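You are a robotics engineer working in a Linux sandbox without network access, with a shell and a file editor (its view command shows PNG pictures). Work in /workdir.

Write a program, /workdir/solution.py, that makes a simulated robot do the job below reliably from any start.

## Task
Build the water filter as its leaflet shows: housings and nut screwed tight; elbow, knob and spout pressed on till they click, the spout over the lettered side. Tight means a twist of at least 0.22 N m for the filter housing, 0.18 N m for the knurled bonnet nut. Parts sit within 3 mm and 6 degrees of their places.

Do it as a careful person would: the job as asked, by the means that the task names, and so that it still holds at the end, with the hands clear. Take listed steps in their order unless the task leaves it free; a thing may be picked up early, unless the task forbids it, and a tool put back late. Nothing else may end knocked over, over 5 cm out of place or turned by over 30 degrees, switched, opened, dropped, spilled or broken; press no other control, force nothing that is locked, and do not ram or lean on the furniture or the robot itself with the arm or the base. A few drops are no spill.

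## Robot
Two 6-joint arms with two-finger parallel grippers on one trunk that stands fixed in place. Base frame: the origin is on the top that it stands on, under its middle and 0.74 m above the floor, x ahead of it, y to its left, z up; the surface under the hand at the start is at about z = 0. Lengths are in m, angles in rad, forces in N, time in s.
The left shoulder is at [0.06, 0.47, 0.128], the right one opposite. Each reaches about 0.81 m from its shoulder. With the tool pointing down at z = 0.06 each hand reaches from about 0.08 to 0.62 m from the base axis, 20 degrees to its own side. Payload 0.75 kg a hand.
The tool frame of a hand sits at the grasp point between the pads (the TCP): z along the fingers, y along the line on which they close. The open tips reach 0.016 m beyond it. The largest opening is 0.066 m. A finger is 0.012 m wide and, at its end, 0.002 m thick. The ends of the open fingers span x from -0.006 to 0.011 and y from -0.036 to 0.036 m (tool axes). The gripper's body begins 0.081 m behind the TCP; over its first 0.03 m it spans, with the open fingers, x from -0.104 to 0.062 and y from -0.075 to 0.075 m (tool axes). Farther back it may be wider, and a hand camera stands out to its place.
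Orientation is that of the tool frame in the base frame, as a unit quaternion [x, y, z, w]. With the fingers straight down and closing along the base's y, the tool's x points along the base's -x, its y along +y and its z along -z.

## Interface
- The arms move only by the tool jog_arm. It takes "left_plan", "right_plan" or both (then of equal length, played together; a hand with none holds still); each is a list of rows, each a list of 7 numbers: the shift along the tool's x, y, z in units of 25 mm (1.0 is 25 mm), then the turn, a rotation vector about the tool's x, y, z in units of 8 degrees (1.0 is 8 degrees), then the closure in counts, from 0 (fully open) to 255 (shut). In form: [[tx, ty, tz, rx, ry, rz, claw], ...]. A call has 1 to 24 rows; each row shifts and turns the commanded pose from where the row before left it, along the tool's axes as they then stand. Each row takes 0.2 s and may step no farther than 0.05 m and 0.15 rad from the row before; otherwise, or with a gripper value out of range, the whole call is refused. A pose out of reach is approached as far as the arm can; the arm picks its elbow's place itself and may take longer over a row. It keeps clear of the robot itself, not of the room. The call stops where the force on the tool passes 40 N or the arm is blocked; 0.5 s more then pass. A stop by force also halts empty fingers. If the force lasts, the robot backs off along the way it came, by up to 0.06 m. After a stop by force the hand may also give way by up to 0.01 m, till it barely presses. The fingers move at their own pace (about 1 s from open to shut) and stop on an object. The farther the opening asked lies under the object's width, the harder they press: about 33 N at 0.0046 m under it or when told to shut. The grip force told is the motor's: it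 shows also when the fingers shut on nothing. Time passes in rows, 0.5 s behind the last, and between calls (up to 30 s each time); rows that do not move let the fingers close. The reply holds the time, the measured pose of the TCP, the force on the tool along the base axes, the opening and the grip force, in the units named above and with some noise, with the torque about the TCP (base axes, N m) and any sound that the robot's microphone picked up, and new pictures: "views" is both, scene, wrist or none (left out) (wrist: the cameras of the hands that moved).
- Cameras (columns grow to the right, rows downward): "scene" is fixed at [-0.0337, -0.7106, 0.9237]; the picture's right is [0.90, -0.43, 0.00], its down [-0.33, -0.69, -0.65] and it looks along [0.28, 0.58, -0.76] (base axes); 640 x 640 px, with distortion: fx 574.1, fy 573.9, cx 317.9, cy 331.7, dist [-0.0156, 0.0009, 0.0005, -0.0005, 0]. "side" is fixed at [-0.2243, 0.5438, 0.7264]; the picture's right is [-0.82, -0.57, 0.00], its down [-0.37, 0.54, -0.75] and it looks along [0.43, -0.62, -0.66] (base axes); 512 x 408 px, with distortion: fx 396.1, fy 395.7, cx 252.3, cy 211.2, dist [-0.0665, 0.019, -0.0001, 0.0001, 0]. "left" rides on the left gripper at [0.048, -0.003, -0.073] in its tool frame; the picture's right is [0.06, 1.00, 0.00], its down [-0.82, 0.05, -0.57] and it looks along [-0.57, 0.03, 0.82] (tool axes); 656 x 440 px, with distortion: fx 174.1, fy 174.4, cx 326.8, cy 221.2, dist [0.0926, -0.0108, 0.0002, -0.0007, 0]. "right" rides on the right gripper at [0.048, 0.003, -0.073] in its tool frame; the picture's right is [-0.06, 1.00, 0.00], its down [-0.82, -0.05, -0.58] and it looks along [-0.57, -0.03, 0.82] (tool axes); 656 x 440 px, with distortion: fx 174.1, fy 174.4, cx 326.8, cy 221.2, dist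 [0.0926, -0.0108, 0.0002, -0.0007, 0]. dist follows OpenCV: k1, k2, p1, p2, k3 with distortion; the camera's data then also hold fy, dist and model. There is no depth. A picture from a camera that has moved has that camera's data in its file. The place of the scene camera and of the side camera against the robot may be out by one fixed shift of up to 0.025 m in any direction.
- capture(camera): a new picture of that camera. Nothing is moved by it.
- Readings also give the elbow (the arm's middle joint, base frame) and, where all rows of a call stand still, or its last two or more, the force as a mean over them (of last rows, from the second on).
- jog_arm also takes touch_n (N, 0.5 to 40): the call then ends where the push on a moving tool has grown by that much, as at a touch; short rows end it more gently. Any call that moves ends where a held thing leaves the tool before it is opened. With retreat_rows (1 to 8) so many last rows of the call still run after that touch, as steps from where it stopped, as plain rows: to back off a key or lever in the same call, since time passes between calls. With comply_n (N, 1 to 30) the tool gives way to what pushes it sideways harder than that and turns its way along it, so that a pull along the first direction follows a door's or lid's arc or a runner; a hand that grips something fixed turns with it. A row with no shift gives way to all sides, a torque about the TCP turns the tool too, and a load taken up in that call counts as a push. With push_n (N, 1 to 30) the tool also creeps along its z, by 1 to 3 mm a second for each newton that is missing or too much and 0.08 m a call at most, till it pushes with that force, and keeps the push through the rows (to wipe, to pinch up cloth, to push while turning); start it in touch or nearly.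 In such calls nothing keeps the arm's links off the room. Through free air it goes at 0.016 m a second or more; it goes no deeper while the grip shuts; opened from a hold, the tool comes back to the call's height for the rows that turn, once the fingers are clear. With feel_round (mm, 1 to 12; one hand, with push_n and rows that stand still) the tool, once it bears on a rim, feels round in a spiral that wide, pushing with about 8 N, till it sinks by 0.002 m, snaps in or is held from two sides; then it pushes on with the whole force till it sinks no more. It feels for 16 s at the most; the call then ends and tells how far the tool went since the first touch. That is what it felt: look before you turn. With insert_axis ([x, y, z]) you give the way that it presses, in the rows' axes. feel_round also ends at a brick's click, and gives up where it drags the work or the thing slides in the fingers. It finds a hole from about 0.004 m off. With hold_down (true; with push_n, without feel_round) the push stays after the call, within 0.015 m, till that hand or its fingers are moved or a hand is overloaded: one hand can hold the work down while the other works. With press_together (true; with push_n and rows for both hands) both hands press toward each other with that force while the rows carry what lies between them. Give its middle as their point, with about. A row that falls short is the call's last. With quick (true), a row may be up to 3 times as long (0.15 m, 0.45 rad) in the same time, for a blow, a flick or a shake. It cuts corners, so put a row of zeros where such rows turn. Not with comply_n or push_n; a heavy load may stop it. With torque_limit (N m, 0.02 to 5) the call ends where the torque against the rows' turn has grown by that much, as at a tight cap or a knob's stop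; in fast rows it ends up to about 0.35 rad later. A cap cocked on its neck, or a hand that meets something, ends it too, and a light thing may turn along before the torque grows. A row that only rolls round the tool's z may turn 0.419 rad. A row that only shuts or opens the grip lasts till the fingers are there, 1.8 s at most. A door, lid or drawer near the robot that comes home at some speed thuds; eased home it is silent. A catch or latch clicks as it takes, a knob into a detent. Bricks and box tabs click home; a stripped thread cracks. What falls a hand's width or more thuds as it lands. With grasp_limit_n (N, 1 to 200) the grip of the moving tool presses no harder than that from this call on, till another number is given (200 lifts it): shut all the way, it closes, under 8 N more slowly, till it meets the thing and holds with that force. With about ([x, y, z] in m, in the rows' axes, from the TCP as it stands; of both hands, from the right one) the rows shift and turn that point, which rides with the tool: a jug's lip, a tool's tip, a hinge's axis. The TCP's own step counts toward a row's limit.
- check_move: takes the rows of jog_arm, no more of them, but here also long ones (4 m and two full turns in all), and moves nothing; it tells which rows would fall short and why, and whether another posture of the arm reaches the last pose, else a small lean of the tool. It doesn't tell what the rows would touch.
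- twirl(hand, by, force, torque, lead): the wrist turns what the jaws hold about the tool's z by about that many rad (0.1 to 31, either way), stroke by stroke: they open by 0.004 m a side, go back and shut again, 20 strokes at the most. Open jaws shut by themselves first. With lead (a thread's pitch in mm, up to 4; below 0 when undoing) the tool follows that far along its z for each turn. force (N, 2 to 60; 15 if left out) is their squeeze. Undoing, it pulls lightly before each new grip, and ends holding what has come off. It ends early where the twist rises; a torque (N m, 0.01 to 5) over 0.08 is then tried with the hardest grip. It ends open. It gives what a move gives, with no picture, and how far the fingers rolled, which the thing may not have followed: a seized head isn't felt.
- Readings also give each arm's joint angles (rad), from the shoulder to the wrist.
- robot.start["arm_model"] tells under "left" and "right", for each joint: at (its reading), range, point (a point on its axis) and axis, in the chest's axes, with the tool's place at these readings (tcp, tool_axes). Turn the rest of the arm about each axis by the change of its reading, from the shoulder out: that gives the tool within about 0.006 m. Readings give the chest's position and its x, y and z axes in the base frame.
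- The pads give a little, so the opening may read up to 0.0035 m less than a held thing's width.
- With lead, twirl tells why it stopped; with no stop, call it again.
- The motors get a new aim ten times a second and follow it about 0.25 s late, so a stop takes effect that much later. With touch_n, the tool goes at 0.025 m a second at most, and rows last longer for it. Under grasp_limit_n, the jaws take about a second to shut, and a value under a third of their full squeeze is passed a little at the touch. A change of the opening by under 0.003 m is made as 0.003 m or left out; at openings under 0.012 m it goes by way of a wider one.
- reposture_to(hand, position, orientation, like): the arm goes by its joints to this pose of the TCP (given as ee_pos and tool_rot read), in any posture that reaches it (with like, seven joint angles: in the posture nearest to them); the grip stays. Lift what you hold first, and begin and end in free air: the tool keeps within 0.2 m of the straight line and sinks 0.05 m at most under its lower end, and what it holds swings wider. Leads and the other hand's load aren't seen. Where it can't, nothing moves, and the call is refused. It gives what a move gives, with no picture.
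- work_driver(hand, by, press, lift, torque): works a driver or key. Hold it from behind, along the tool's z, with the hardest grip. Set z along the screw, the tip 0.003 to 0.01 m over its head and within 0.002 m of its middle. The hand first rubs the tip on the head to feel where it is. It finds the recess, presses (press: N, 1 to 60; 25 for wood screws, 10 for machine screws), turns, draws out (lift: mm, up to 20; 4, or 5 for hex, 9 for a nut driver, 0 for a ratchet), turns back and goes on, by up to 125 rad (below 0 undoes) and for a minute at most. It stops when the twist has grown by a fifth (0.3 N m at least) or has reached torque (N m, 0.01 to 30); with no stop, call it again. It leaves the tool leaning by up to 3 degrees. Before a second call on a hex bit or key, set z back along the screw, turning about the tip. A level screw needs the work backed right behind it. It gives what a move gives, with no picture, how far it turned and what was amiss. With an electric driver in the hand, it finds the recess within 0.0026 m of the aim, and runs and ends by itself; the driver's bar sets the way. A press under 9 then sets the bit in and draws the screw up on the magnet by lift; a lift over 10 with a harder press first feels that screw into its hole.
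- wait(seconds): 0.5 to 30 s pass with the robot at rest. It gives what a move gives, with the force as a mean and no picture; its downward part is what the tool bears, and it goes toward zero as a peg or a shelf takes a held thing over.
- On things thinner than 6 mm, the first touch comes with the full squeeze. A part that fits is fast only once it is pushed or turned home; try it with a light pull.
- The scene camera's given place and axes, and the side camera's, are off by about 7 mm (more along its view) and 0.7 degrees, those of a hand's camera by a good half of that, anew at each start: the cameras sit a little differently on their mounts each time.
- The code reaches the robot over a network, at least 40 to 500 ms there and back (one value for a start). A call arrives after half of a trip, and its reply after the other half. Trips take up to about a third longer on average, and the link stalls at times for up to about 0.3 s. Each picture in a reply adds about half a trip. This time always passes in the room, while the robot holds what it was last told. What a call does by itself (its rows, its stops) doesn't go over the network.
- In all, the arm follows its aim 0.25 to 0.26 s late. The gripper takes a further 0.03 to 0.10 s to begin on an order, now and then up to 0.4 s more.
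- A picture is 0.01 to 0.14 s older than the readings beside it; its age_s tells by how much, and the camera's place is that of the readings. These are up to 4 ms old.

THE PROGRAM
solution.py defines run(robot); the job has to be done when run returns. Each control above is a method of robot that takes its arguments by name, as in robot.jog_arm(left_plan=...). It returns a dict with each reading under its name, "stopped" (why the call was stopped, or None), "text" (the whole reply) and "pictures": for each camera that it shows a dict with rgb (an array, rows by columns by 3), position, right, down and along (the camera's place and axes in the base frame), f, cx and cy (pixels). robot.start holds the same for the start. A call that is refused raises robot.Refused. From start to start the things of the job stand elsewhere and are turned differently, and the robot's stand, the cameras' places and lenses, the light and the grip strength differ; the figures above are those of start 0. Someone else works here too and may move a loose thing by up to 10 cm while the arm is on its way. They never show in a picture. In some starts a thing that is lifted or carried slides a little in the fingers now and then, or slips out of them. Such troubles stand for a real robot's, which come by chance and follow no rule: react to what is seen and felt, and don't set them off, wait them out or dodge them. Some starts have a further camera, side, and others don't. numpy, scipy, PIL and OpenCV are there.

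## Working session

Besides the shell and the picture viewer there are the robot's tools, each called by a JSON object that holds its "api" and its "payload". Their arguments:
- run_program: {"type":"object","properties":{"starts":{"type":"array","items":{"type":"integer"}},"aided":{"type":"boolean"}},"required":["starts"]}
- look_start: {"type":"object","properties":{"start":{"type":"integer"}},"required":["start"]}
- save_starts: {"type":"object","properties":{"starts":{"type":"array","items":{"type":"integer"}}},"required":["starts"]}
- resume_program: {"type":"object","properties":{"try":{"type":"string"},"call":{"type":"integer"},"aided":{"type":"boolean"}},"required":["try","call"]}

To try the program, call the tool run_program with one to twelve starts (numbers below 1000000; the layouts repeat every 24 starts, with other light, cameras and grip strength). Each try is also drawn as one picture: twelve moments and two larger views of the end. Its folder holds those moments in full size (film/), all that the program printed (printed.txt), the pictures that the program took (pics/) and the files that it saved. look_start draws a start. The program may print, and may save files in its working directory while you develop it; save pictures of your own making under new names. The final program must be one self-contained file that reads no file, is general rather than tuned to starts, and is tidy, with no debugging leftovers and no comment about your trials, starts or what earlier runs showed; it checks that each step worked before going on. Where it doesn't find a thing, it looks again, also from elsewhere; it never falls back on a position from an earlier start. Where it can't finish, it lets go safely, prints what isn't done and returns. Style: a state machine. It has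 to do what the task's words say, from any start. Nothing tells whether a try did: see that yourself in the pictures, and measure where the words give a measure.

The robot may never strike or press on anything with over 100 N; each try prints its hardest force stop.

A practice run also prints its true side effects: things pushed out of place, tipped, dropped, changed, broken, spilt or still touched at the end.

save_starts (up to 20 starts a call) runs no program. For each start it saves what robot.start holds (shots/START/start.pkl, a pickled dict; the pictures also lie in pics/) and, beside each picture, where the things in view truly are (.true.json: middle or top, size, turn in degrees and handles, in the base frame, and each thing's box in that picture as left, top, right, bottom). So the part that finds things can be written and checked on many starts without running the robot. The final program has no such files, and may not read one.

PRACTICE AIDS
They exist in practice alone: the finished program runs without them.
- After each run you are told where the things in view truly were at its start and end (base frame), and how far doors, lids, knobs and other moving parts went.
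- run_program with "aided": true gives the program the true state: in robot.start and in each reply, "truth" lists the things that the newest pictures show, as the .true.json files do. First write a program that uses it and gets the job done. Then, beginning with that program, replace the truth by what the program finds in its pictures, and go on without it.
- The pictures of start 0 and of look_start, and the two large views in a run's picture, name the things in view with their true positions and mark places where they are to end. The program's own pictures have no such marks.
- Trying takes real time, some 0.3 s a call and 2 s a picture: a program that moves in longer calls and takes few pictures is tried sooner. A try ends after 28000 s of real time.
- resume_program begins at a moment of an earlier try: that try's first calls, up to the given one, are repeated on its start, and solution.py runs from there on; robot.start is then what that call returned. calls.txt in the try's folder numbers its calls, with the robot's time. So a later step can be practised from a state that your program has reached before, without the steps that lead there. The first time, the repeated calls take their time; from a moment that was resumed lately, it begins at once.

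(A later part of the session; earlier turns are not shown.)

```bash
cd /workdir && cat src/a_geometry.py src/b_shapes.py
```

```text
"""Builds the water filter of the leaflet with two arms and their hand cameras.

The arms' readings are first calibrated against the filter base. Each part is then
found by matching its model to the pictures, picked, measured in the fingers, set
in, fastened and looked at again. The class Job at the end is the state machine.
Poses are 4 x 4 matrices in the base frame; lengths are metres unless marked MM.
"""
import copy
import re
from dataclasses import dataclass, replace
from functools import lru_cache, partial
from itertools import product

import cv2
import numpy as np
from scipy.optimize import least_squares
from scipy.spatial import ConvexHull
from scipy.spatial.transform import Rotation

# ---------------------------------------------------------------- geometry

MM = 0.001
DEG = np.pi / 180
X, Y, Z = np.eye(3)


def turn(vector):
    """The rotation matrix of a rotation vector."""
    return cv2.Rodrigues(np.asarray(vector, float))[0]


def pose(at=(0, 0, 0), axes=np.eye(3)):
    result = np.eye(4)
    result[:3, :3], result[:3, 3] = axes, at
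    return result


def spun(angle):
    return pose(axes=turn(Z * angle))


def inverse(place):
    return pose(-place[:3, 3] @ place[:3, :3], place[:3, :3].T)


def carry(place, points):
    return points @ place[:3, :3].T + place[:3, 3]


def raised(place, height):
    return pose(Z * height) @ place


def from_twist(twist):
    return pose(twist[:3], turn(twist[3:]))


def to_twist(place):
    return np.r_[place[:3, 3], Rotation.from_matrix(place[:3, :3]).as_rotvec()]


def norm(vectors):
    return np.linalg.norm(vectors, axis=-1)


def unit(vectors):
    return vectors / (norm(vectors)[..., None] + 1e-12)


def wrap(angle):
    return (angle + np.pi) % (2 * np.pi) - np.pi


def heading(place):
    return np.arctan2(place[1, 0], place[0, 0])


def tilt(place):
    return np.arccos(np.clip(place[2, 2], -1, 1))


def swing(start, end):
    """The shortest rotation that takes one direction into another."""
    across = np.cross(start, end) + Y * 1e-9
    return turn(unit(across * 1e6) * np.arctan2(norm(across), start @ end))


def about(point, axes):
    """The motion that turns things about a point."""
    return pose(point, axes) @ pose(-point)


def pointing(yaw, lean=0.0):
    """Tool axes with the fingers down; a lean below 0 lowers the camera's side."""
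    return turn(Z * yaw) @ turn(Y * (np.pi + lean))
# ------------------------------------------------------------------ shapes
# A solid gives its outline (points, tangents as long as the points lie apart,
# outward normals), tells what it hides from an eye and how far points are from it.


class Lathe:
    """A body of revolution, by its (radius, height) corners in MM from the bottom up."""

    def __init__(self, corners, colour=None, at=(0, 0, 0), axes=np.eye(3), rims=True):
        self.corners = np.array(corners, float) * MM
        self.colour, self.place = colour, pose(np.array(at) * MM, axes)
        self.sides = np.diff(self.corners, axis=0)
        self.faces = unit(self.sides[:, ::-1] * [1, -1])
        between = unit(np.vstack([self.faces[:1], self.faces]) + np.vstack([self.faces, self.faces[-1:]]))
        between[0] += (0, 1)
        self.rims = [self.circle(corner, normal) for corner, normal in zip(self.corners, between)
                     if rims and corner[0] > 0]
        self.hull = np.vstack([self.circle(corner, X)[0] for corner in self.corners])
        self.skin = np.hstack([self.circle(corner + side / 2, face)[:, ::2]
                               for corner, side, face in zip(self.corners, self.sides, self.faces)])

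    @staticmethod
    def circle(corner, normal):
        count = 2 * int(np.clip(corner[0] / MM, 6, 20))
        angles = np.arange(count) * 2 * np.pi / count
        out = np.c_[np.cos(angles), np.sin(angles), 0 * angles]
        return np.array([out * corner[0] + Z * corner[1], np.cross(Z, out) * corner[0] * angles[1],
                         out * normal[0] + Z * normal[1]])

    def outline(self, eye):
        lines = [np.zeros((3, 0, 3))] + self.rims
        for corner, side, face in zip(self.corners, self.sides, self.faces):
            grazing = (corner @ face - eye[2] * face[1]) / (face[0] * norm(eye[:2]) + 1e-12)
            if face[0] < 0.9 or abs(grazing) > 0.95:
                continue
            count = int(np.clip(norm(side) / (4 * MM), 1, 12))
            along = corner + (np.arange(count)[:, None] + 0.5) / count * side
            flat = np.array(np.broadcast_arrays(along, side / count, face))
            for sign in (-1, 1):
                angle = np.arctan2(eye[1], eye[0]) + sign * np.arccos(grazing)
                lines.append(flat @ [[np.cos(angle), np.sin(angle), 0], Z])
        return np.hstack(lines)

    def hides(self, points, eye):
        (x, y, z), (dx, dy, dz) = points.T, (eye - points).T
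        hidden = np.zeros(len(points), bool)
        with np.errstate(all="ignore"):
            for (r0, z0), (r1, z1) in zip(self.corners, self.corners[1:]):
                if z0 == z1:
                    t = (z0 - z) / dz
                    r = np.hypot(x + t * dx, y + t * dy)
                    hidden |= (t > 0) & (t < 1) & ((r - r0) * (r - r1) < 0)
                    continue
                slope = (r1 - r0) / (z1 - z0)
                r, dr = r0 + slope * (z - z0), slope * dz
                a, b = dx * dx + dy * dy - dr * dr, x * dx + y * dy - r * dr
                root = np.sqrt(b * b - a * (x * x + y * y - r * r))
                for t in ((-b - root) / a, (-b + root) / a):
                    hidden |= (t > 0) & (t < 1) & ((z + t * dz - z0) * (z + t * dz - z1) < 0)
        return hidden

    def distance(self, points):
        (radius, top), bottom = self.corners.max(0), self.corners[:, 1].min()
        return outside(np.c_[norm(points[:, :2]) - radius,
                             np.maximum(points[:, 2] - top, bottom - points[:, 2])])


class Slab:
    """A plate with rounded corners: length, width, corner radius, bottom and top in MM."""

    def __init__(self, length, width, corner, bottom, top, colour=None, at=(0, 0, 0), axes=np.eye(3)):
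        self.half = np.array([length, width, top - bottom]) * MM / 2
        self.colour = colour
        self.place = pose(np.array(at) * MM, axes) @ pose(Z * (top + bottom) * MM / 2)
        rim, corner = [], corner * MM
        for side in range(4):
            out, along, _ = turn(Z * side * np.pi / 2).T
            depth, span = self.half[side % 2], self.half[1 - side % 2] - corner
            steps, step = np.linspace(-span, span, int(span / (3.5 * MM)) + 2, retstep=True)
            rim += [(out * depth + along * s, along * step, out + Z) for s in steps]
            for angle in np.array([22.5, 45, 67.5]) * DEG:
                normal = turn(Z * angle) @ out
                rim.append((out * (depth - corner) + along * span + normal * corner,
                            np.cross(Z, normal) * corner * 0.4, normal + Z))
        self.rims = np.tile(np.array(rim).transpose(1, 0, 2), (1, 2, 1))
        self.rims[0, :, 2] = np.repeat([self.half[2], -self.half[2]], len(rim))
        self.hull = self.rims[0]
        spots = [(u, v, 1) for u in np.linspace(-0.9, 0.9, 12) for v in (-0.75, 0.75)]
        self.skin = np.array(np.broadcast_arrays(spots * self.half, X, Z))

    def outline(self, eye):
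        return self.rims

    def hides(self, points, eye):
        with np.errstate(all="ignore"):
            a, b = (-self.half - points) / (eye - points), (self.half - points) / (eye - points)
        return np.maximum(np.minimum(a, b).max(1), 0) < np.minimum(np.maximum(a, b).min(1), 1)

    def distance(self, points):
        return outside(abs(points) - self.half)


class Wires:
    """Edges that hide nothing, by points on them and the tangents there."""

    def __init__(self, points, tangents):
        self.colour, self.place, self.hull = None, pose(), points
        self.skin = np.array(np.broadcast_arrays(points, tangents, Z))

    def outline(self, eye):
        return self.skin

    def hides(self, points, eye):
        return np.zeros(len(points), bool)


def outside(excess):
    """The signed distance from a box, given how far points lie beyond its sides."""
    return norm(np.maximum(excess, 0)) + np.minimum(excess.max(1), 0)


def wire(start, end):
    count = int(norm(end - start) / 3.5)
    return Wires(np.linspace(start, end, count + 2)[1:-1] * MM, (end - start) / count * MM)


def rod(radius, bottom, top, colour=None, **placing):
    return Lathe([(0, bottom), (radius, bottom), (radius, top), (0, top)], colour, **placing)


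def face(radius, bore, height, colour=None):
    return Lathe([(radius, height), (bore, height)], colour)


class Shape:
    """Solids joined into one thing. Its z is its axis, its origin the middle of its foot."""

    def __init__(self, *solids, peg=0):
        self.solids = solids
        self.peg = peg * MM    # how deep it stands in a hole of the rack
        self.hull = np.vstack([carry(s.place, np.vstack([s.hull, s.skin[0]])) for s in solids])
        self.middle = (self.hull.min(0) + self.hull.max(0)) / 2
        self.radius = norm(self.hull - self.middle).max()
        self.round = all(isinstance(s, Lathe) for s in solids) and norm(self.middle[:2]) < MM
        self.colours = {s.colour for s in solids if s.colour}

    def falls(self):
        """The places, other than upright, in which it can rest on a flat top, its middle over the origin."""
        planes = ConvexHull(self.hull - self.middle).equations
        feet = -planes[:, :3] * planes[:, 3:]
        ups, places = [Z], []
        for plane in planes[(feet @ planes[:, :3].T + planes[:, 3]).max(1) < 1e-6]:
            up = np.array([-norm(plane[:2]), 0, -plane[2]]) if self.round else -plane[:3]
            if all(norm(up - other) > 0.3 for other in ups):
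                ups.append(up)
                places.append(pose(-Z * plane[3], swing(up, Z)) @ pose(-self.middle))
        return places

    def hides(self, points, eye):
        hidden = np.zeros(len(points), bool)
        for solid in self.solids:
            back = inverse(solid.place)
            hidden |= solid.hides(carry(back, points), carry(back, eye))
        return hidden

    def distance(self, points):
        return np.min([s.distance(carry(inverse(s.place), points)) for s in self.solids], axis=0)

    def gather(self, solids, lines, eye):
        """Joins lines of the solids; gives points, tangents and which of them the eye sees."""
        points = np.vstack([carry(s.place, line[0]) for s, line in zip(solids, lines)])
        tangents, normals = np.hstack([line[1:] @ s.place[:3, :3].T for s, line in zip(solids, lines)])
        return points, tangents, ~self.hides(points + normals * 0.3 * MM, eye)

    def outline(self, eye):
        lines = [s.outline(carry(inverse(s.place), eye)) for s in self.solids]
        points, tangents, seen = self.gather(self.solids, lines, eye)
        return points[seen], tangents[seen]

    def patches(self, eye):
        """Points of known colour that the eye sees, with their colours' names."""
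        points, _, seen = self.gather(self.solids, [s.skin for s in self.solids], eye)
        colours = np.concatenate([[s.colour or ""] * s.skin.shape[1] for s in self.solids])
        seen &= colours != ""
        return points[seen], colours[seen]


def socket(x, radius, bore, top, colour=None):
    return Lathe([(radius, 30), (radius, top), (bore, top)], colour, at=(x, 0, 0))


def boss(x):
    return Lathe([(23, 30), (23, 44), (5.1, 44), (5.1, 56), (0, 56)], at=(x, 0, 0))


def cartridge(colour):
    cap = [(6.8, 0), (17, 0), (17, 6), (6.8, 6)]
    return Shape(Lathe(cap, "blue"), Lathe([(16.5, 6), (16.5, 30), (16.5, 55), (16.5, 79)], colour, rims=False),
                 Lathe(cap, "blue", at=(0, 0, 79)))


def gooseneck():
    """The spout's tube: up from the sleeve, then over toward -y and down again."""
    angles = np.linspace(0, np.pi, 8)
    bends = np.vstack([(0, 0, 39), np.c_[0 * angles, 26 * np.cos(angles) - 26, 97 + 26.5 * np.sin(angles)],
                       (0, -52, 87)])
    for start, step in zip(bends, np.diff(bends, axis=0)):
        yield Lathe([(5, 0), (5, norm(step))], at=start, rims=False,
                    axes=turn(X * np.arctan2(-step[1], step[2])))


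INLET, SEDIMENT, CARBON, TAP, OUTLET = -134, -76, 9, 74, 130    # MM along the base
FINGER_EDGES = np.array([[(7.6, 34.66, 17.0), (15.9, 52.78, -24.3)], [(5.6, 32.82, 16.8), (-5.2, 33.13, 13.0)],
                         [(-2.15, 33.08, 14.5), (-22.4, 38.75, -40.65)]])
OPEN_FINGERS = Shape(*[wire(*ends * [1, side, 1]) for ends in FINGER_EDGES for side in (-1, 1)])
STOPPER_TOP = Lathe([(0, 85), (12.6, 85), (12.6, 87.1), (6.2, 87.1), (6.1, 98), (0, 98)], "grey")    # on a cartridge
SHAPES = {
    "robot": Shape(rod(54, 0, 65), rod(40, 65, 115), rod(30, 115, 800, at=(-12, 0, 0)),
                   *[rod(radius, 0, top, at=(60, y, 0)) for y in (-470, 470) for radius, top in ((108, 15), (70, 160))]),
    "leaflet": Shape(Slab(300, 425, 2, -3, 0, "pale", at=(63, 0, 136), axes=turn(Y * -65 * DEG))),
    "base": Shape(Slab(310, 90, 10.5, 3, 30, "pale"), boss(SEDIMENT), boss(CARBON), socket(INLET, 11, 6.55, 54),
                  socket(TAP, 11.5, 7.9, 52, "brass"), socket(OUTLET, 10.5, 6.7, 46)),
    "rack": Shape(Slab(230, 84, 4, 0, 22, "brown")),
    "check valve": Shape(Lathe([(0, 0), (5.6, 0), (5.6, 8.5), (3.4, 12), (0, 12)], "green")),
    "elbow": Shape(rod(5.8, 0, 11, "grey"), Lathe([(0, 11), (8.6, 11), (8.6, 33.5), (7.2, 35), (0, 35)], "grey"),
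                   rod(7, 0, 21, "grey", at=(0, 0, 26), axes=turn(Y * -90 * DEG)),
                   rod(5.2, 21, 24, "blue", at=(0, 0, 26), axes=turn(Y * -90 * DEG)), peg=11),
    "gasket": Shape(Lathe([(24.5, 0), (29, 0), (29, 5), (24.5, 5), (24.5, 0)], "red")),
    "sediment cartridge": cartridge("pale"),
    "carbon cartridge": cartridge("black"),
    "stopper": Shape(rod(5.5, 0, 9, "grey"), rod(12.6, 9, 11.1, "grey", rims=False), face(12.6, 0, 11.1),
                     Lathe([(6.2, 11.1), (6.1, 22), (0, 22)], "grey"), peg=9),
    "housing": Shape(Lathe([(27.5, 0), (28.9, 112.2), (0, 116)], "glass", rims=False), Lathe([(0, 0), (27.5, 0)]),
                     Lathe([(18.7, 115.2), (17.2, 130), (0, 130)], "blue")),
    "valve core": Shape(rod(7.5, 0, 23.1, "brass", rims=False), face(7.5, 3.1, 23.1, "brass"),
                        rod(3.1, 23.1, 46, "brass", rims=False)),
    "bonnet nut": Shape(Lathe([(12.5, 0), (16.5, 0), (16.5, 13), (3.9, 13), (0, 13)]),
                        Lathe([(12, 13), (4, 13)], "steel", rims=False)),
    "knob": Shape(Lathe([(3.4, 0), (9, 0), (9, 11.8), (14, 11.8), (14, 20), (12, 23), (0, 23)], "blue")),
    "collar": Shape(Lathe([(12.5, 0), (18, 0), (15, 16), (11.3, 16), (12.5, 0)]),
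                    Lathe([(15, 16), (11.3, 16)], "steel", rims=False)),
    "spout": Shape(rod(5.5, 0, 14), rod(15.5, 14, 19), rod(8.5, 19, 39), *gooseneck(), peg=14),
}


class Thing:
    """Something on the table; its place is None while it is not known."""

    def __init__(self, kind, place=None):
        self.kind, self.shape, self.place = kind, SHAPES[kind], place

    def middle(self):
        return carry(self.place, self.shape.middle)

    def distance(self, points):
        return self.shape.distance(carry(inverse(self.place), points))

    def hides(self, points, eye):
        hidden = np.zeros(len(points), bool)
        near = norm(np.cross(unit(points - eye), self.middle() - eye)) < self.shape.radius
        if near.any():
            back = inverse(self.place)
            hidden[near] = self.shape.hides(carry(back, points[near]), carry(back, eye))
        return hidden


def finger_corners(gap, side):
    """Corners round one finger and its slide, in the tool's axes."""
    corners = [(x, gap / 2 / MM + y, z) for xs, ys, z in
               (((-5, 7), (0, 2), 16), ((-27, 23), (6, 35), -56), ((-18, 21), (8, 38), -81))
               for x in xs for y in ys]
    return np.array(corners) * [1, side, 1] * MM
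```

```bash
cd /workdir && cat src/c_vision.py
```

```text
# ------------------------------------------------------------------ vision

EDGE_NOISE = 0.5                                           # pixels
VIEW_NOISE = np.array([0.3 * MM] * 3 + [0.0015] * 3)       # what calibration leaves in a camera's pose


def ramp(value, low, high):
    return np.clip((value - low) / (high - low), 0, 1)


def colour_map(rgb, colour):
    """How much each pixel has the named colour, from 0 to 1."""
    red, green, blue = cv2.split(cv2.GaussianBlur(rgb.astype(np.float32), (0, 0), 0.8))

    def over(a, b):
        return (a - b) / (a + b + 20)

    warmth = over(red, blue)
    return {
        "blue": lambda: ramp(warmth, -0.08, -0.22),
        "glass": lambda: ramp(warmth, 0.04, -0.04),
        "red": lambda: ramp(over(red, green), 0.16, 0.26),
        "green": lambda: ramp(over(green, np.maximum(red, blue)), 0.01, 0.1),
        "brass": lambda: ramp(over(green, blue), 0.18, 0.3),
        "brown": lambda: ramp(abs(over(red, green) - 0.13), 0.06, 0.03),
        "pale": lambda: ramp(abs(warmth), 0.17, 0.07) * ramp(green, 50, 90),
        "grey": lambda: ramp(abs(warmth + 0.02), 0.14, 0.07) * ramp(green, 210, 160),
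        "steel": lambda: ramp(abs(warmth), 0.15, 0.08),
        "black": lambda: ramp(green, 100, 60),
    }[colour]()


class View:
    """One picture of a hand camera, with the readings that place it."""

    def __init__(self, picture, arm):
        self.arm, self.joints, self.gap, self.rgb = arm, arm.joints, arm.gap, picture["rgb"]
        left, _, right = np.linalg.svd(np.c_[picture["right"], picture["down"], picture["along"]])
        self.mount = inverse(arm.forward(arm.joints)) @ pose(picture["position"], left @ right)
        self.focus = np.array([picture["f"], picture.get("fy", picture["f"])])
        self.centre = np.array([picture["cx"], picture["cy"]])
        self.distortion = picture.get("dist", [0] * 5)
        self.free = self.beside_fingers()
        self.heed = 1    # how much the edges count, pixel by pixel

    def heeding(self, mask):
        """The same view, in which edges outside the mask count for little."""
        view = copy.copy(self)
        view.heed = 0.25 + 0.75 * mask
        return view

    def tool(self):
        return self.arm.tool(self.joints)

    def camera_in_tool(self):
        error = self.arm.errors[6:12]
        return pose(self.mount[:3, 3] + error[:3], turn(error[3:]) @ self.mount[:3, :3])

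    def camera(self):
        return self.tool() @ self.camera_in_tool()

    def pixels(self, points):
        """Where points given in the camera's axes lie in the picture."""
        depth = np.maximum(points[..., 2], 1e-4)
        a, b = points[..., 0] / depth, points[..., 1] / depth
        k1, k2, p1, p2, k3 = self.distortion
        square = np.minimum(a * a + b * b, 5)
        gain = 1 + square * (k1 + square * (k2 + square * k3)) + np.clip(2 * (p1 * b + p2 * a), -0.1, 0.1)
        return np.stack([a * gain + p2 * square, b * gain + p1 * square], -1) * self.focus + self.centre

    def polygon(self, points):
        """The convex outline in the picture of points given in the camera's axes."""
        return cv2.convexHull(np.clip(self.pixels(points), -2000, 2000).round().astype(np.int32))

    def beside_fingers(self):
        covered = np.zeros(self.rgb.shape[:2], np.uint8)
        for side in (-1, 1):
            corners = carry(inverse(self.camera_in_tool()), finger_corners(self.gap, side))
            for piece in (corners[:8], corners[4:]):
                cv2.fillConvexPoly(covered, self.polygon(piece), 1)
        return 1 - cv2.dilate(covered, np.ones((7, 7))).astype(np.float32)

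    @lru_cache(6)
    def lab(self):
        lab = cv2.cvtColor(self.rgb.astype(np.float32) / 255, cv2.COLOR_RGB2Lab)
        return cv2.GaussianBlur(lab * np.float32([1, 1.5, 1.5]), (0, 0), 0.6)

    @lru_cache(12)
    def edge_map(self, blur):
        """The direction of the edges as (cos, sin) of twice its angle, shorter where they are faint."""
        smooth = cv2.GaussianBlur(self.lab(), (0, 0), 0.6)
        gx, gy = cv2.Sobel(smooth, -1, 1, 0) / 8, cv2.Sobel(smooth, -1, 0, 1) / 8
        xx, xy, yy = (sum(cv2.split(product)) for product in (gx * gx, gx * gy, gy * gy))
        weight = self.free * self.heed / (xx + yy + 6)
        return cv2.GaussianBlur(cv2.merge([(xx - yy) * weight, 2 * xy * weight, self.free]), (0, 0), blur)

    @lru_cache(20)
    def colour_map(self, colour):
        return colour_map(self.rgb * self.arm.balance, colour) * self.free

    def nearest_edges(self, pixels, normals, reach):
        """How far along each normal the likeliest edge lies, and how strong it is."""
        steps = np.arange(-reach - 1, reach + 1.01, 0.5)
        lines = pixels[:, None] + steps[:, None] * normals[:, None]
        across = (normals[:, ::-1] * [1, -1])[:, None]
        profile = sum(sample(self.lab(), lines + s * across, cv2.INTER_CUBIC) for s in (-1, 0, 1)) / 3
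        slope = norm(profile[:, 2:] - profile[:, :-2])
        before, here, after, steps = slope[:, :-2], slope[:, 1:-1], slope[:, 2:], steps[2:-2]
        strength = here * ((here >= before) & (here > after) & (here > 0.8))
        offsets = steps + np.clip((before - after) / np.minimum(before - 2 * here + after, -1e-6), -1, 1) / 4
        best = (strength / (strength + 4) * np.exp(-2 * (steps / reach) ** 2)).argmax(1)
        rows = np.arange(len(best))
        return offsets[rows, best], strength[rows, best]


def sample(image, pixels, method=cv2.INTER_LINEAR):
    return cv2.remap(image, pixels.astype(np.float32), None, method)


def unhidden(points, place, eye, others):
    points = carry(place, points)
    points = points + unit(eye - points) * 1.5 * MM
    seen = np.ones(len(points), bool)
    for other in others:
        seen &= ~other.hides(points, eye)
    return seen


def trace(view, shape, place, others):
    """The outline as the view should show it: points, their pixels, normals and weights."""
    camera = view.camera()
    points, tangents = shape.outline(carry(inverse(place), camera[:3, 3]))
    seen = unhidden(points, place, camera[:3, 3], others)
    points, tangents, into = points[seen], tangents[seen], inverse(camera) @ place
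    pixels = view.pixels(carry(into, points))
    along = (view.pixels(carry(into, points + tangents / 100)) - pixels) * 100
    return points, pixels, unit(along)[:, ::-1] * [-1, 1], np.minimum(norm(along) / 3, 1)


def match(view, shape, place, shifts, others=(), blur=1.0):
    """For each shift of the place: sums of edge match, its weight, colour match and its weight."""
    camera = view.camera()
    into, moves = inverse(camera) @ place, (shifts @ camera[:3, :3])[:, None].astype(np.float32)
    sums = np.zeros((4, len(shifts)))
    points, _, normals, weights = trace(view, shape, place, others)
    if len(points):
        found = sample(view.edge_map(blur), view.pixels(carry(into, points).astype(np.float32) + moves))
        nx, ny = normals.T
        sums[0] = found[..., 0] @ (weights * (nx * nx - ny * ny)) + found[..., 1] @ (weights * 2 * nx * ny)
        sums[1] = found[..., 2] @ weights
    points, colours = shape.patches(carry(inverse(place), camera[:3, 3]))
    seen = unhidden(points, place, camera[:3, 3], others)
    for colour in set(colours[seen]):
        pixels = view.pixels(carry(into, points[seen & (colours == colour)]).astype(np.float32) + moves)
        sums[2] += sample(view.colour_map(colour), pixels).sum(1)
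        sums[3] += sample(view.free, pixels).sum(1)
    return sums


def likeness(views, shape, place, shifts=np.zeros((1, 3)), others=(), blur=1.0):
    """How well the pictures show the shape at each shift of the place, from 0 to 1."""
    edges, length, colour, area = sum(match(view, shape, place, shifts, others, blur) for view in views)
    if not shape.colours:
        return edges / (length + 5)
    return edges / (length + 5) * (0.2 + 0.8 * colour / (area + 1))


def evidence(view, shape, place, frame, others, reach):
    """What a view tells of a twist of the shape in the frame: information matrix and vector."""
    points, pixels, normals, weights = trace(view, shape, place, others)
    if not len(points):
        return np.zeros((6, 6)), np.zeros(6)
    offsets, strength = view.nearest_edges(pixels, normals, reach)
    weights = weights * sample(view.free, pixels[None])[0] * strength / (strength + 3)
    weights = weights / (1 + (offsets / (0.3 * reach)) ** 2) / EDGE_NOISE ** 2
    into, points = inverse(view.camera()) @ frame, carry(inverse(frame) @ place, points)
    slopes = np.array([((view.pixels(carry(into @ from_twist(step), points)) - pixels) * normals).sum(1)
                       for step in np.eye(6) * 1e-5]) / 1e-5
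    information, pull = (slopes * weights) @ slopes.T, slopes @ (weights * offsets)
    eye = inverse(into)[:3, 3]
    lever = np.eye(6)
    lever[:3, 3:] = np.cross(eye, np.eye(3)).T
    noise = (lever * VIEW_NOISE ** 2) @ lever.T
    depth = (points.mean(0) - eye) * 0.2 / max(norm(pixels - pixels.mean(0)).mean(), 1)    # blur alters sizes
    noise[:3, :3] += np.outer(depth, depth)
    damping = np.linalg.inv(np.eye(6) + information @ noise)
    return damping @ information, damping @ pull


def fit(views, shape, place, slack, others=(), frame=None, start=None, reaches=(4, 3, 2, 2, 2)):
    """Moves the shape onto the pictures' edges; gives its place and the information on it.

    slack is how far it is expected to lie from the given place, in MM and degrees
    along the axes of the frame. The search begins at start, if that is given.
    """
    frame = pose(place[:3, 3]) if frame is None else frame
    local, prior = inverse(frame) @ place, np.diag((np.array(slack) * np.repeat([MM, DEG], 3)) ** -2.0)
    moved = frame if start is None else start @ inverse(local)
    for reach in reaches:
        parts = [evidence(view, shape, moved @ local, moved, others, reach) for view in views]
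        information = sum(part[0] for part in parts)
        pull = sum(part[1] for part in parts) - prior @ to_twist(inverse(frame) @ moved)
        moved = moved @ from_twist(np.linalg.solve(information + prior, pull))
    return from_twist(to_twist(moved @ local)), information


def sketch(view, shape, place):
    """The shape's outline drawn onto the edges that this view shows, so that the thing can be known again."""
    points, pixels, normals, weights = trace(view, shape, place, ())
    offsets, strength = view.nearest_edges(pixels, normals, 4)
    into = inverse(view.camera()) @ place
    across = np.c_[normals, 0 * offsets] * carry(into, points)[:, 2:] / view.focus[0]
    weights = weights * sample(view.free, pixels[None])[0] * ramp(strength, 1, 5)
    return Shape(Wires(points + (across * offsets[:, None]) @ into[:3, :3],
                       (np.cross(Z, across) * 3 * weights[:, None]) @ into[:3, :3]))


def grid(span, step, first=X, second=Y):
    steps = np.arange(-round(span / step), round(span / step) + 1) * step
    return (steps[:, None, None] * first + steps[:, None] * second).reshape(-1, 3)


def ranked(found):
    return sorted(found, key=lambda item: -item[0])


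def slide(views, shape, places, shifts, others=(), blur=1.0):
    """The best shift of each of the places, as (likeness, place), best first."""
    found = []
    for place in places:
        scores = likeness(views, shape, place, shifts, others, blur)
        found.append((scores.max(), pose(shifts[scores.argmax()]) @ place))
    return ranked(found)
```

```bash
cd /workdir && cat src/d_arm.py src/f_room.py
```

```text
# -------------------------------------------------------------------- arms

UPPER_ARM, FOREARM, HAND = np.array([0.05955, 0, 0.3]), 0.3, 0.19973
STRETCH = 0.597                                            # the farthest the wrist is sent from the shoulder
LOWEST = np.array([-3.0, -1.75, 0.25, -2.6, 0.25, -3.02])  # the wrist stays bent, or it might flip over
HIGHEST = np.array([3.0, 1.2, 3.03, 2.6, 2.17, 3.02])
STEERING = np.array([0.25, 0, 0, 1, 1, 0])                 # each joint's share in small sideways steps
LEARNING = np.array([0.3, 0.4, 0.4, 0.2, 0.25, 0.25])      # how much of a joint's miss goes into the next aim
STIFFNESS = np.array([120, 265, 260, 100, 100, 20])        # N m per rad
ERROR_SPREAD = np.array([25, 20, 20, 45, 40, 60, 3, 3, 7, 7, 7, 7, 3, 3, 2, 4, 4, 4]) * 0.001
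OPENING = 0.066
FINGERTIP = 0.016
PINCH = np.array([0.002, 0, 0.013])                        # where the pads bear, in the tool's axes
EYE = np.array([0.048, 0, -0.073])                         # the hand's camera


class Trouble(Exception):
    """A step did not go as planned."""


class Blocked(Trouble):
    """The tool met more force than the robot allows."""


class Arm:
    """One arm: its kinematics, the errors of its readings and its moves."""

    def __init__(self, robot, name):
        self.robot, self.name = robot, name
        self.side = 1 if name == "left" else -1
        self.shoulder = np.array([0.06, 0.47 * self.side, 0.128])
        self.errors = np.zeros(18)    # joint offsets, twist of the camera's mount, twist of the stand
        self.balance = np.ones(3, np.float32)    # gains that undo the camera's colour cast
        self.read(robot.start)
        self.aim = raised(self.forward(self.joints), 6.5 * MM)    # the commanded pose, under which the arm hangs
        if norm(to_twist(inverse(self.aim) @ pose(axes=pointing(0)))[3:]) < 3 * DEG:
            self.aim[:3, :3] = pointing(0)
        self.trim = np.zeros(6)       # what the last moves have shown the aim to lack
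        self.short = False            # whether the last move fell short of its aim
        self.claw = 0.0
        self.heard = ""

    def read(self, reply):
        axes = Rotation.from_quat(reply[self.name + "_tool_rot"]).as_matrix()
        self.joints = self.backward(pose(reply[self.name + "_ee_pos"], axes))
        self.gap = reply[self.name + "_finger_gap"]
        self.squeeze = reply[self.name + "_finger_force"]
        self.force = np.array(reply[self.name + "_wrist_force"])
        self.torque = np.array(reply[self.name + "_wrist_torque"])

    def links(self, joints):
        """Elbow, wrist and tool pose for these joint angles, as the readings have them."""
        axes = turn(Z * joints[0]) @ turn(Y * joints[1])
        elbow = self.shoulder + axes @ UPPER_ARM
        axes = axes @ turn(Y * joints[2])
        wrist = elbow + axes[:, 2] * FOREARM
        axes = axes @ turn(Z * joints[3]) @ turn(Y * joints[4]) @ turn(Z * joints[5])
        return elbow, wrist, pose(wrist + axes[:, 2] * HAND, axes)

    def forward(self, joints):
        return self.links(joints)[2]

    def backward(self, tool):
        """The joint angles of a tool pose, as the readings have it."""
        wrist = tool[:3, 3] - tool[:3, 2] * HAND - self.shoulder
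        upper, crook = norm(UPPER_ARM), np.arctan2(UPPER_ARM[0], UPPER_ARM[2])
        bend = np.arccos(np.clip((wrist @ wrist - upper ** 2 - FOREARM ** 2) / (2 * upper * FOREARM), -1, 1))
        waist = np.arctan2(wrist[1], wrist[0])
        lift = (np.arctan2(norm(wrist[:2]), wrist[2]) - crook
                - np.arctan2(FOREARM * np.sin(bend), upper + FOREARM * np.cos(bend)))
        rest = (turn(Z * waist) @ turn(Y * (lift + bend + crook))).T @ tool[:3, :3]
        return np.array([waist, lift, bend + crook, np.arctan2(rest[1, 2], rest[0, 2]), tilt(rest),
                         np.arctan2(rest[2, 1], -rest[2, 0])])

    def tool(self, joints=None):
        """Where the tool truly is at these readings."""
        joints = self.joints if joints is None else joints
        return from_twist(self.errors[12:]) @ self.forward(joints + self.errors[:6])

    def overreach(self, tool):
        return norm(tool[:3, 3] - tool[:3, 2] * HAND - self.shoulder) - STRETCH

    def crowding(self, joints):
        """How far the hand reaches into the space that the robot keeps free round its shoulder."""
        points = carry(self.forward(joints), np.outer((0, -0.05, -0.1), Z))
        return ((0.127, 0.136, 0.136) - norm(points - self.shoulder + Z * 0.058)).max()

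    def joints_for(self, tool):
        joints = self.backward(inverse(from_twist(self.errors[12:])) @ tool) - self.errors[:6]
        joints[5] = wrap(joints[5])
        return joints

    def reaches(self, tool):
        joints = self.joints_for(tool)
        return self.overreach(tool) <= 0 and (joints >= LOWEST).all() and (joints <= HIGHEST).all()

    def nearest(self, tool):
        """Joint angles for the pose; where it is out of reach, for one nearer the shoulder."""
        inward = unit((self.shoulder - tool[:3, 3]) * [1, 1, 0])
        for _ in range(30):
            if self.overreach(tool) <= 0:
                break
            tool = pose(inward * (self.overreach(tool) + 0.2 * MM)) @ tool
        return np.clip(self.joints_for(tool), LOWEST, HIGHEST)

    def line(self, start, end, step):
        """Joint angles along the straight way between two tool poses."""
        twist = to_twist(inverse(start) @ end)
        count = int(max(norm(twist[:3]) / step, norm(twist[3:]) / 0.1)) + 1
        return [self.nearest(start @ from_twist(twist * (k + 1) / count)) for k in range(count)]

    def between(self, start, end, pace=1.0):
        """Joint angles from one posture to another, a row's length apart."""
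        count = 1
        while True:
            way = list(np.linspace(start, end, count + 1))
            tools = [self.forward(joints) for joints in way]
            steps = np.array([to_twist(inverse(a) @ b) for a, b in zip(tools, tools[1:])])
            excess = max(norm(steps[:, :3]).max() / 0.03, norm(steps[:, 3:]).max() / 0.115) / pace
            if excess <= 1:
                return way[1:]
            count = max(count + 1, int(count * excess))

    def rows(self, aims):
        """The plan that leads from the commanded pose through these."""
        steps = [to_twist(inverse(a) @ b) / np.repeat([0.025, 8 * DEG], 3) for a, b in zip([self.aim] + aims, aims)]
        return {self.name + "_plan": [step.tolist() + [self.claw] for step in steps]}

    def above(self, tool, height):
        """The pose that much higher; close by the shoulder it also draws back from that, across the grip."""
        outward, across = (tool[:3, 3] - self.shoulder) * [1, 1, 0], np.cross(tool[:3, 1], Z)
        back = across @ unit(outward) * np.clip(0.138 - norm(outward), 0, 0.7 * height)
        return pose(Z * height + across * back) @ tool

    def barred(self, way):
        """Asks the robot which postures of the way its own body rules out; gives their numbers."""
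        answer = self.robot.check_move(**self.rows([self.forward(q - self.softness(q)[0]) for q in way]))["text"]
        if "short" in answer: note("CHECK", answer[:140])  #D
        return [int(row) for row in re.findall(r"\d+", answer.split("(")[0])]

    def leeway(self, tool):
        """How far the hand could go on from the pose toward the arm's foot; 0 if it cannot come down to it."""
        inward = unit(self.shoulder * [1, 1, 0] - carry(tool, Z * -0.06))
        way = list(np.linspace(self.joints, self.nearest(self.above(tool, 0.12)), 8))
        way += [self.nearest(self.above(tool, height)) for height in (0.06, 0.035, 0.015)]
        probes = [self.nearest(pose(inward * shift * MM) @ tool) for shift in range(2, 17, 2)]
        passed = min([row - len(way) - 1 for row in self.barred(way + probes) if row > 8] + [len(probes)])
        return max(passed, 0) * 2 * MM

    def send(self, aims, rest=0, look=False, **options):
        """Plays tool poses as rows; gives the view at their end if it is to look."""
        aims = list(aims) + [aims[-1] if aims else self.aim] * rest
        while aims:
            batch, aims = aims[:24], aims[24:]
            if look and not aims:
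                options["views"] = "wrist"
            reply = self.robot.jog_arm(**self.rows(batch), **options)
            self.read(reply)
            self.heard += reply.get("heard") or ""
            stopped, self.short = reply["stopped"], "out of reach" in reply["text"]
            self.aim = self.forward(self.joints) if stopped or self.short else batch[-1]
            if stopped:
                raise (Blocked if "force" in stopped else Trouble)(stopped)
            if self.short and (aims or norm(to_twist(inverse(self.aim) @ batch[-1])) > 0.08):
                raise Trouble("the arm does not get there")
        return View(reply["pictures"][self.name], self) if look else None

    def levers(self, joints, point):
        """How a point of the tool moves with each joint."""
        places = np.array([carry(self.tool(joints + step), point) for step in np.eye(7, 6) * 1e-5])
        return (places[:6] - places[6]).T / 1e-5

    def softness(self, joints):
        """How far each joint sags under the arm's weight, and how far friction holds it back."""
        elbow, wrist, tool = self.links(joints)
        outward = turn(Z * joints[0])[:, 0]
        elbow, wrist, hand = (np.array([elbow, wrist, (wrist + tool[:3, 3]) / 2]) - self.shoulder) @ outward
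        load = 0.3 * elbow + 0.2 * wrist + 0.5 * hand
        return (np.array([0, 47 * load, 22 * (hand - elbow), 0, 60 * (hand - wrist), 0]) * 0.001,
                np.array([2, 2 + 32 * abs(load), 7.2, 2, 3.8, 2.5]) * 0.001)

    def follow(self, way, push=0, in_the_open=False, **options):
        """Goes through joint angles, aiming ahead by sag, friction and a downward push in N."""
        aims, at = [], self.joints
        for joints in way:
            moving = np.sign(joints - at) * (abs(joints - at) > 0.0003)
            sag, friction = self.softness(joints)
            windup = self.levers(joints, Z * FINGERTIP)[2] * push / STIFFNESS if push else 0
            aims.append(joints - sag + moving * friction - windup + self.trim)
            at = joints
        aims = [q for a, b in zip([self.backward(self.aim)] + aims, aims) for q in self.between(a, b, 1.25)]
        view = self.send([self.forward(joints) for joints in aims], **options)
        miss = at - self.joints
        if in_the_open and abs(self.trim + miss).max() > 0.025:    # the robot's own aim has drifted from the one kept here
            self.aim, self.trim = self.forward(aims[-1] - self.trim - miss), np.zeros(6)
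        elif not push and not self.short:
            self.trim = np.clip(self.trim + LEARNING * np.clip(miss, -0.015, 0.015), -0.025, 0.025)
        return view

    def move(self, tool, step=8 * MM, **options):
        return self.follow(self.line(self.tool(), tool, step), **options)

    def nudge(self, point, aside, depths, start=None, spin=0.0, **options):
        """Takes a point of the tool through these depths, steering it by the wrist, whose joints stick least."""
        tool = self.forward(self.joints if start is None else start)
        tool = about(carry(tool, point), turn(Z * spin)) @ tool
        way = [self.backward(raised(tool, -depth)) for depth in depths]
        steering = STEERING * (np.linalg.pinv(self.levers(way[-1], point)[:2] * STEERING) @ aside)
        return self.follow([joints + steering for joints in way], **options)

    def set_opening(self, gap):
        """The opening that the fingers take during the next move."""
        self.claw = float(np.clip(255 * (1 - gap / OPENING), 0, 255))

    def rise(self):
        """Goes up above all that stands on the table, slanting away from the shoulder if it has to."""
        start, self.trim = self.tool(), np.zeros(6)
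        outward = unit((start[:3, 3] - self.shoulder) * [1, 1, 0])
        ways = [[self.nearest(self.above(pose(outward * slant * min(up, 0.04)) @ start, up))
                 for up in np.arange(0.01, max(0.21 - start[2, 3], 0.02), 0.015)] for slant in (0, 0.3, 1)]
        self.follow(next((way for way in ways if not self.barred(way)), ways[0]))

    def look(self):
        return self.send([], rest=1, look=True)
# ------------------------------------------------------------------- room

HAND_BOXES = ((-25, 25, 75, -105, -81), (-104, -50, 22, -140, -92), (-50, 30, 28, -190, -105),
              (25, 62, 17, -110, -66))    # rail, far camera, motor, near camera: x, half y and z in MM
ROOMY = 0.025
TALLEST = 0.14
LOOKOUTS = np.array([    # x, y toward the arm's own side, the hand's turn and its lean
    (0.19, 0.06, 0, 0), (0.30, 0.17, 0, -18), (0.27, 0.22, 0, 12), (0.14, 0.25, 0, 10), (0.24, 0.34, 90, 10),
    (0.18, 0.15, 90, -25), (0.20, 0.22, 170, 0), (0.28, 0.04, 180, -25), (0.19, 0.05, 135, 15)])


def hand_points(gap):
    """Points all over the hand, in the tool's axes."""
    points = []
    for side in (-1, 1):
        corners = finger_corners(gap, side)
        for level in np.vstack([np.linspace(corners[:4], corners[4:8], 8), corners[None, 8:]]):
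            points += [level, (level + level[[1, 3, 0, 2]]) / 2]
    for x0, x1, y, z0, z1 in HAND_BOXES:
        lines = [np.linspace(a, b, int((b - a) / 18) + 2) for a, b in ((x0, x1), (-y, y), (z0, z1))]
        points.append(np.stack(np.meshgrid(*lines), -1).reshape(-1, 3) * MM)
    return np.vstack(points)


def fits_hand(shape, hold, gap):
    """Whether the hand, at this pose in the shape's axes, keeps off it."""
    points = carry(inverse(hold), shape.hull) / MM
    body = min(outside(np.maximum((x0, -y, z0) - points, points - (x1, y, z1))).min() for x0, x1, y, z0, z1 in HAND_BOXES)
    return body > 5 and (shape.round or shape.distance(carry(hold, hand_points(gap))).min() > 3 * MM)


def arm_points(arm, joints, on_tool):
    """The points that ride on the tool, then eight along the middle of the forearm."""
    elbow, wrist, _ = arm.links(joints)
    return np.vstack([carry(arm.tool(joints), on_tool), np.linspace(elbow, wrist, 8)])


class Room:
    """What is known to stand on the table, and ways for the arms that keep clear of it."""

    def __init__(self, arms, things):
        self.arms, self.things = arms, things
        self.tours = 0

    def around(self, *left_out):
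        return [thing for thing in self.things if thing.place is not None and thing not in left_out]

    def clearance(self, arm, way, gap, left_out=(), load=None, floor=0, alone=False):
        """For each posture of the way, how far hand, load and forearm stay from everything."""
        on_tool = hand_points(gap)
        spare = 8 * MM * ramp(on_tool[:, 2], -0.03, FINGERTIP)    # fingertips are meant to come close
        if load is not None:
            on_tool, spare = np.vstack([on_tool, load]), np.r_[spare, np.zeros(len(load))]
        points = np.vstack([arm_points(arm, joints, on_tool) for joints in way])
        free = np.minimum(points[:, 2] - floor, 0.1)
        for thing in self.around(*left_out):
            near = norm(points - thing.middle()) < thing.shape.radius + 0.07
            if near.any():
                free[near] = np.minimum(free[near], thing.distance(points[near]))
        for other in self.arms:
            if other is not arm and not alone:
                free = np.minimum(free, norm(points - carry(other.tool(), Z * -0.1)) - 0.14)
        return (free.reshape(len(way), -1) + np.r_[spare, [-0.04] * 8]).min(1)

    def effort(self, arm, tool, rise, gap, part, caution=3):
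        """How awkward it is for the arm to come down to the tool pose at a part."""
        way = [arm.above(tool, height) for height in (0, rise / 2, rise)]
        if abs(tool[2, 1]) > 0.6 or tool[2, 2] > -0.2 or not all(arm.reaches(each) for each in way):
            return np.inf
        joints = [arm.joints_for(each) for each in way]
        free = self.clearance(arm, joints, gap, [part], alone=True) / MM
        seen = unhidden(PINCH + np.outer((0, 0.01), X), tool, carry(tool, EYE), [
            thing for thing in self.around(part) if thing.middle()[2] > tool[2, 3]])
        roll = max(abs(each[3]) for each in joints)
        return (np.mean(np.maximum(20 - free, 0)) / 4 + max(7 - free.min(), 0) * caution + 10 * abs(tool[2, 1])
                + 4 * ramp(arm.overreach(tool), -0.06, 0) + 0.1 * abs(joints[0][5]) + 3 * sum(~seen)
                + 0.5 * roll + 12 * ramp(roll, 1.15, 1.45) ** 2
                + 45 * ramp(arm.crowding(joints[0]), -0.012, 0.008) ** 2)

    def free_spots(self, part, *near):
        """A few places on the table with room around them, not far from the given points."""
        spots = np.mgrid[0.12:0.39:0.02, -0.34:0.35:0.02, 0:1].reshape(3, -1).T
        space = np.min([thing.distance(spots + Z * height) - hand for thing in self.around(part)
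                        for height, hand in ((0.01, 0), (0.12, 0.05))], axis=0)
        merit = np.minimum(space, 0.11) - 0.08 * sum(norm(spots - point) for point in near)
        for _ in range(5):
            best = np.where(space > 0.045, merit, merit - 1).argmax()
            merit[norm(spots - spots[best]) < 0.07] -= 0.5
            yield spots[best]

    def routes(self, arm, goal):
        """Ways to a posture by their corners: the straight one, higher ones, then roundabout ones."""
        start, end = arm.tool(), arm.tool(goal)
        yield [goal]
        for lift, aside in product((0, -0.4), (0, 0.25, -0.25)):
            for extra in (0, 0.03, 0.06, 0.1, 0.15):
                level = max(start[2, 3], end[2, 3]) + extra
                up = arm.line(start, raised(start, level - start[2, 3]), 0.03)
                down = arm.line(end, raised(end, level - end[2, 3]), 0.03)[::-1]
                over = [up[-1] * (1 - u) + down[0] * u + [aside, lift, 0, 0, 0, 0] for u in (0.25, 0.75)]
                yield up + over + down + [goal]

    def travel(self, arm, tool, left_out=(), load=None, floor=0, **options):
        """Takes the arm to a tool pose by the first way that is clear."""
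        gap = arm.gap if load is not None else max(arm.gap, OPENING * (1 - arm.claw / 255))
        goal = arm.nearest(tool)
        ends = self.clearance(arm, [arm.joints, goal], gap, left_out, load, floor) - 2 * MM
        best_margin, best = -np.inf, None
        for corners in self.routes(arm, goal):
            way = [q for a, b in zip([arm.joints] + corners, corners) if norm(b - a) > 1e-3 for q in arm.between(a, b)]
            way = way or [goal]
            gone = np.cumsum(norm(np.diff([arm.joints] + way, axis=0))) * 0.04
            wanted = np.minimum(ROOMY, np.minimum(ends[0] + gone, ends[1] + gone[-1] - gone))
            free = self.clearance(arm, way, gap, left_out, load, floor)
            margin = (free - wanted).min() + min(free.min() - min(ends.min(), 10 * MM), 0) * 10
            if margin < max(best_margin + MM, -0.045):
                continue
            if arm.barred(way[::len(way) // 24 + 1]):
                margin = min(margin, 0) - 0.05
            if margin > best_margin:
                best_margin, best = margin, way
            if margin >= -3 * MM:
                break
        if best is None:
            raise Trouble("there is no clear way")
        note("travel", len(best), "margin", round(best_margin / MM), "ends", np.round(ends / MM))  #D
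        return arm.follow(best, in_the_open=True, **options)

    def park(self, arm, floor=0):
        spot = pose([0.27, 0.42 * arm.side, 0.22], pointing(-90 * DEG * arm.side))
        if norm((arm.tool() - spot)[:3, 3]) > 0.04:
            self.travel(arm, spot, floor=floor)

    def make_way(self, arm, floor=0):
        self.park(self.arms[arm is self.arms[0]], floor)

    def tour(self):
        """Views of the whole table, from other angles each time."""
        views, change = [], np.sin(self.tours * np.array([0.7, 2, 1.3, 4])) * (0.02, 0.03, 40, 5)
        self.tours += 1
        for arm in self.arms:
            self.make_way(arm, TALLEST)
            arm.set_opening(OPENING)
            for x, y, yaw, lean in LOOKOUTS + change:
                tool = pose([x, y * arm.side - 0.02, 0.2], pointing(-yaw * DEG * arm.side, lean * DEG))
                if arm.leeway(tool) > 5 * MM:
                    views.append(self.travel(arm, tool, floor=TALLEST, rest=3, look=True))
        return views

    def circle(self, point, distance, floor=0):
        """Views of a point from three sides, the second one from straight above."""
        arm, views = min(self.arms, key=lambda arm: abs(norm(point - arm.shoulder) - 0.33)), []
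        self.make_way(arm, floor)
        arm.set_opening(OPENING)
        outward = np.arctan2(*(point - arm.shoulder)[1::-1])
        hinge = unit(np.cross(Z, [0.22, 0.2 * arm.side, 0] - point))    # tips the hand toward the open table
        for side, lean in ((-110, -20), (0, 15), (110, -20)):
            for tip, lift, aside in product((0, 15, 30), (0, 0.02, 0.04, 0.07, 0.1, 0.14), (0, -25, 25, -50, 50)):
                axes = turn(hinge * tip * DEG) @ pointing(outward + (side + aside) * DEG, lean * DEG)
                tool = pose(point + Z * lift, axes) @ pose(-Z * distance)
                free = self.clearance(arm, [arm.nearest(tool)], OPENING, floor=floor)[0]
                if free > ROOMY and arm.leeway(tool) > 5 * MM:
                    views.append(self.travel(arm, tool, floor=floor, rest=2, look=True))
                    break
        return views
```

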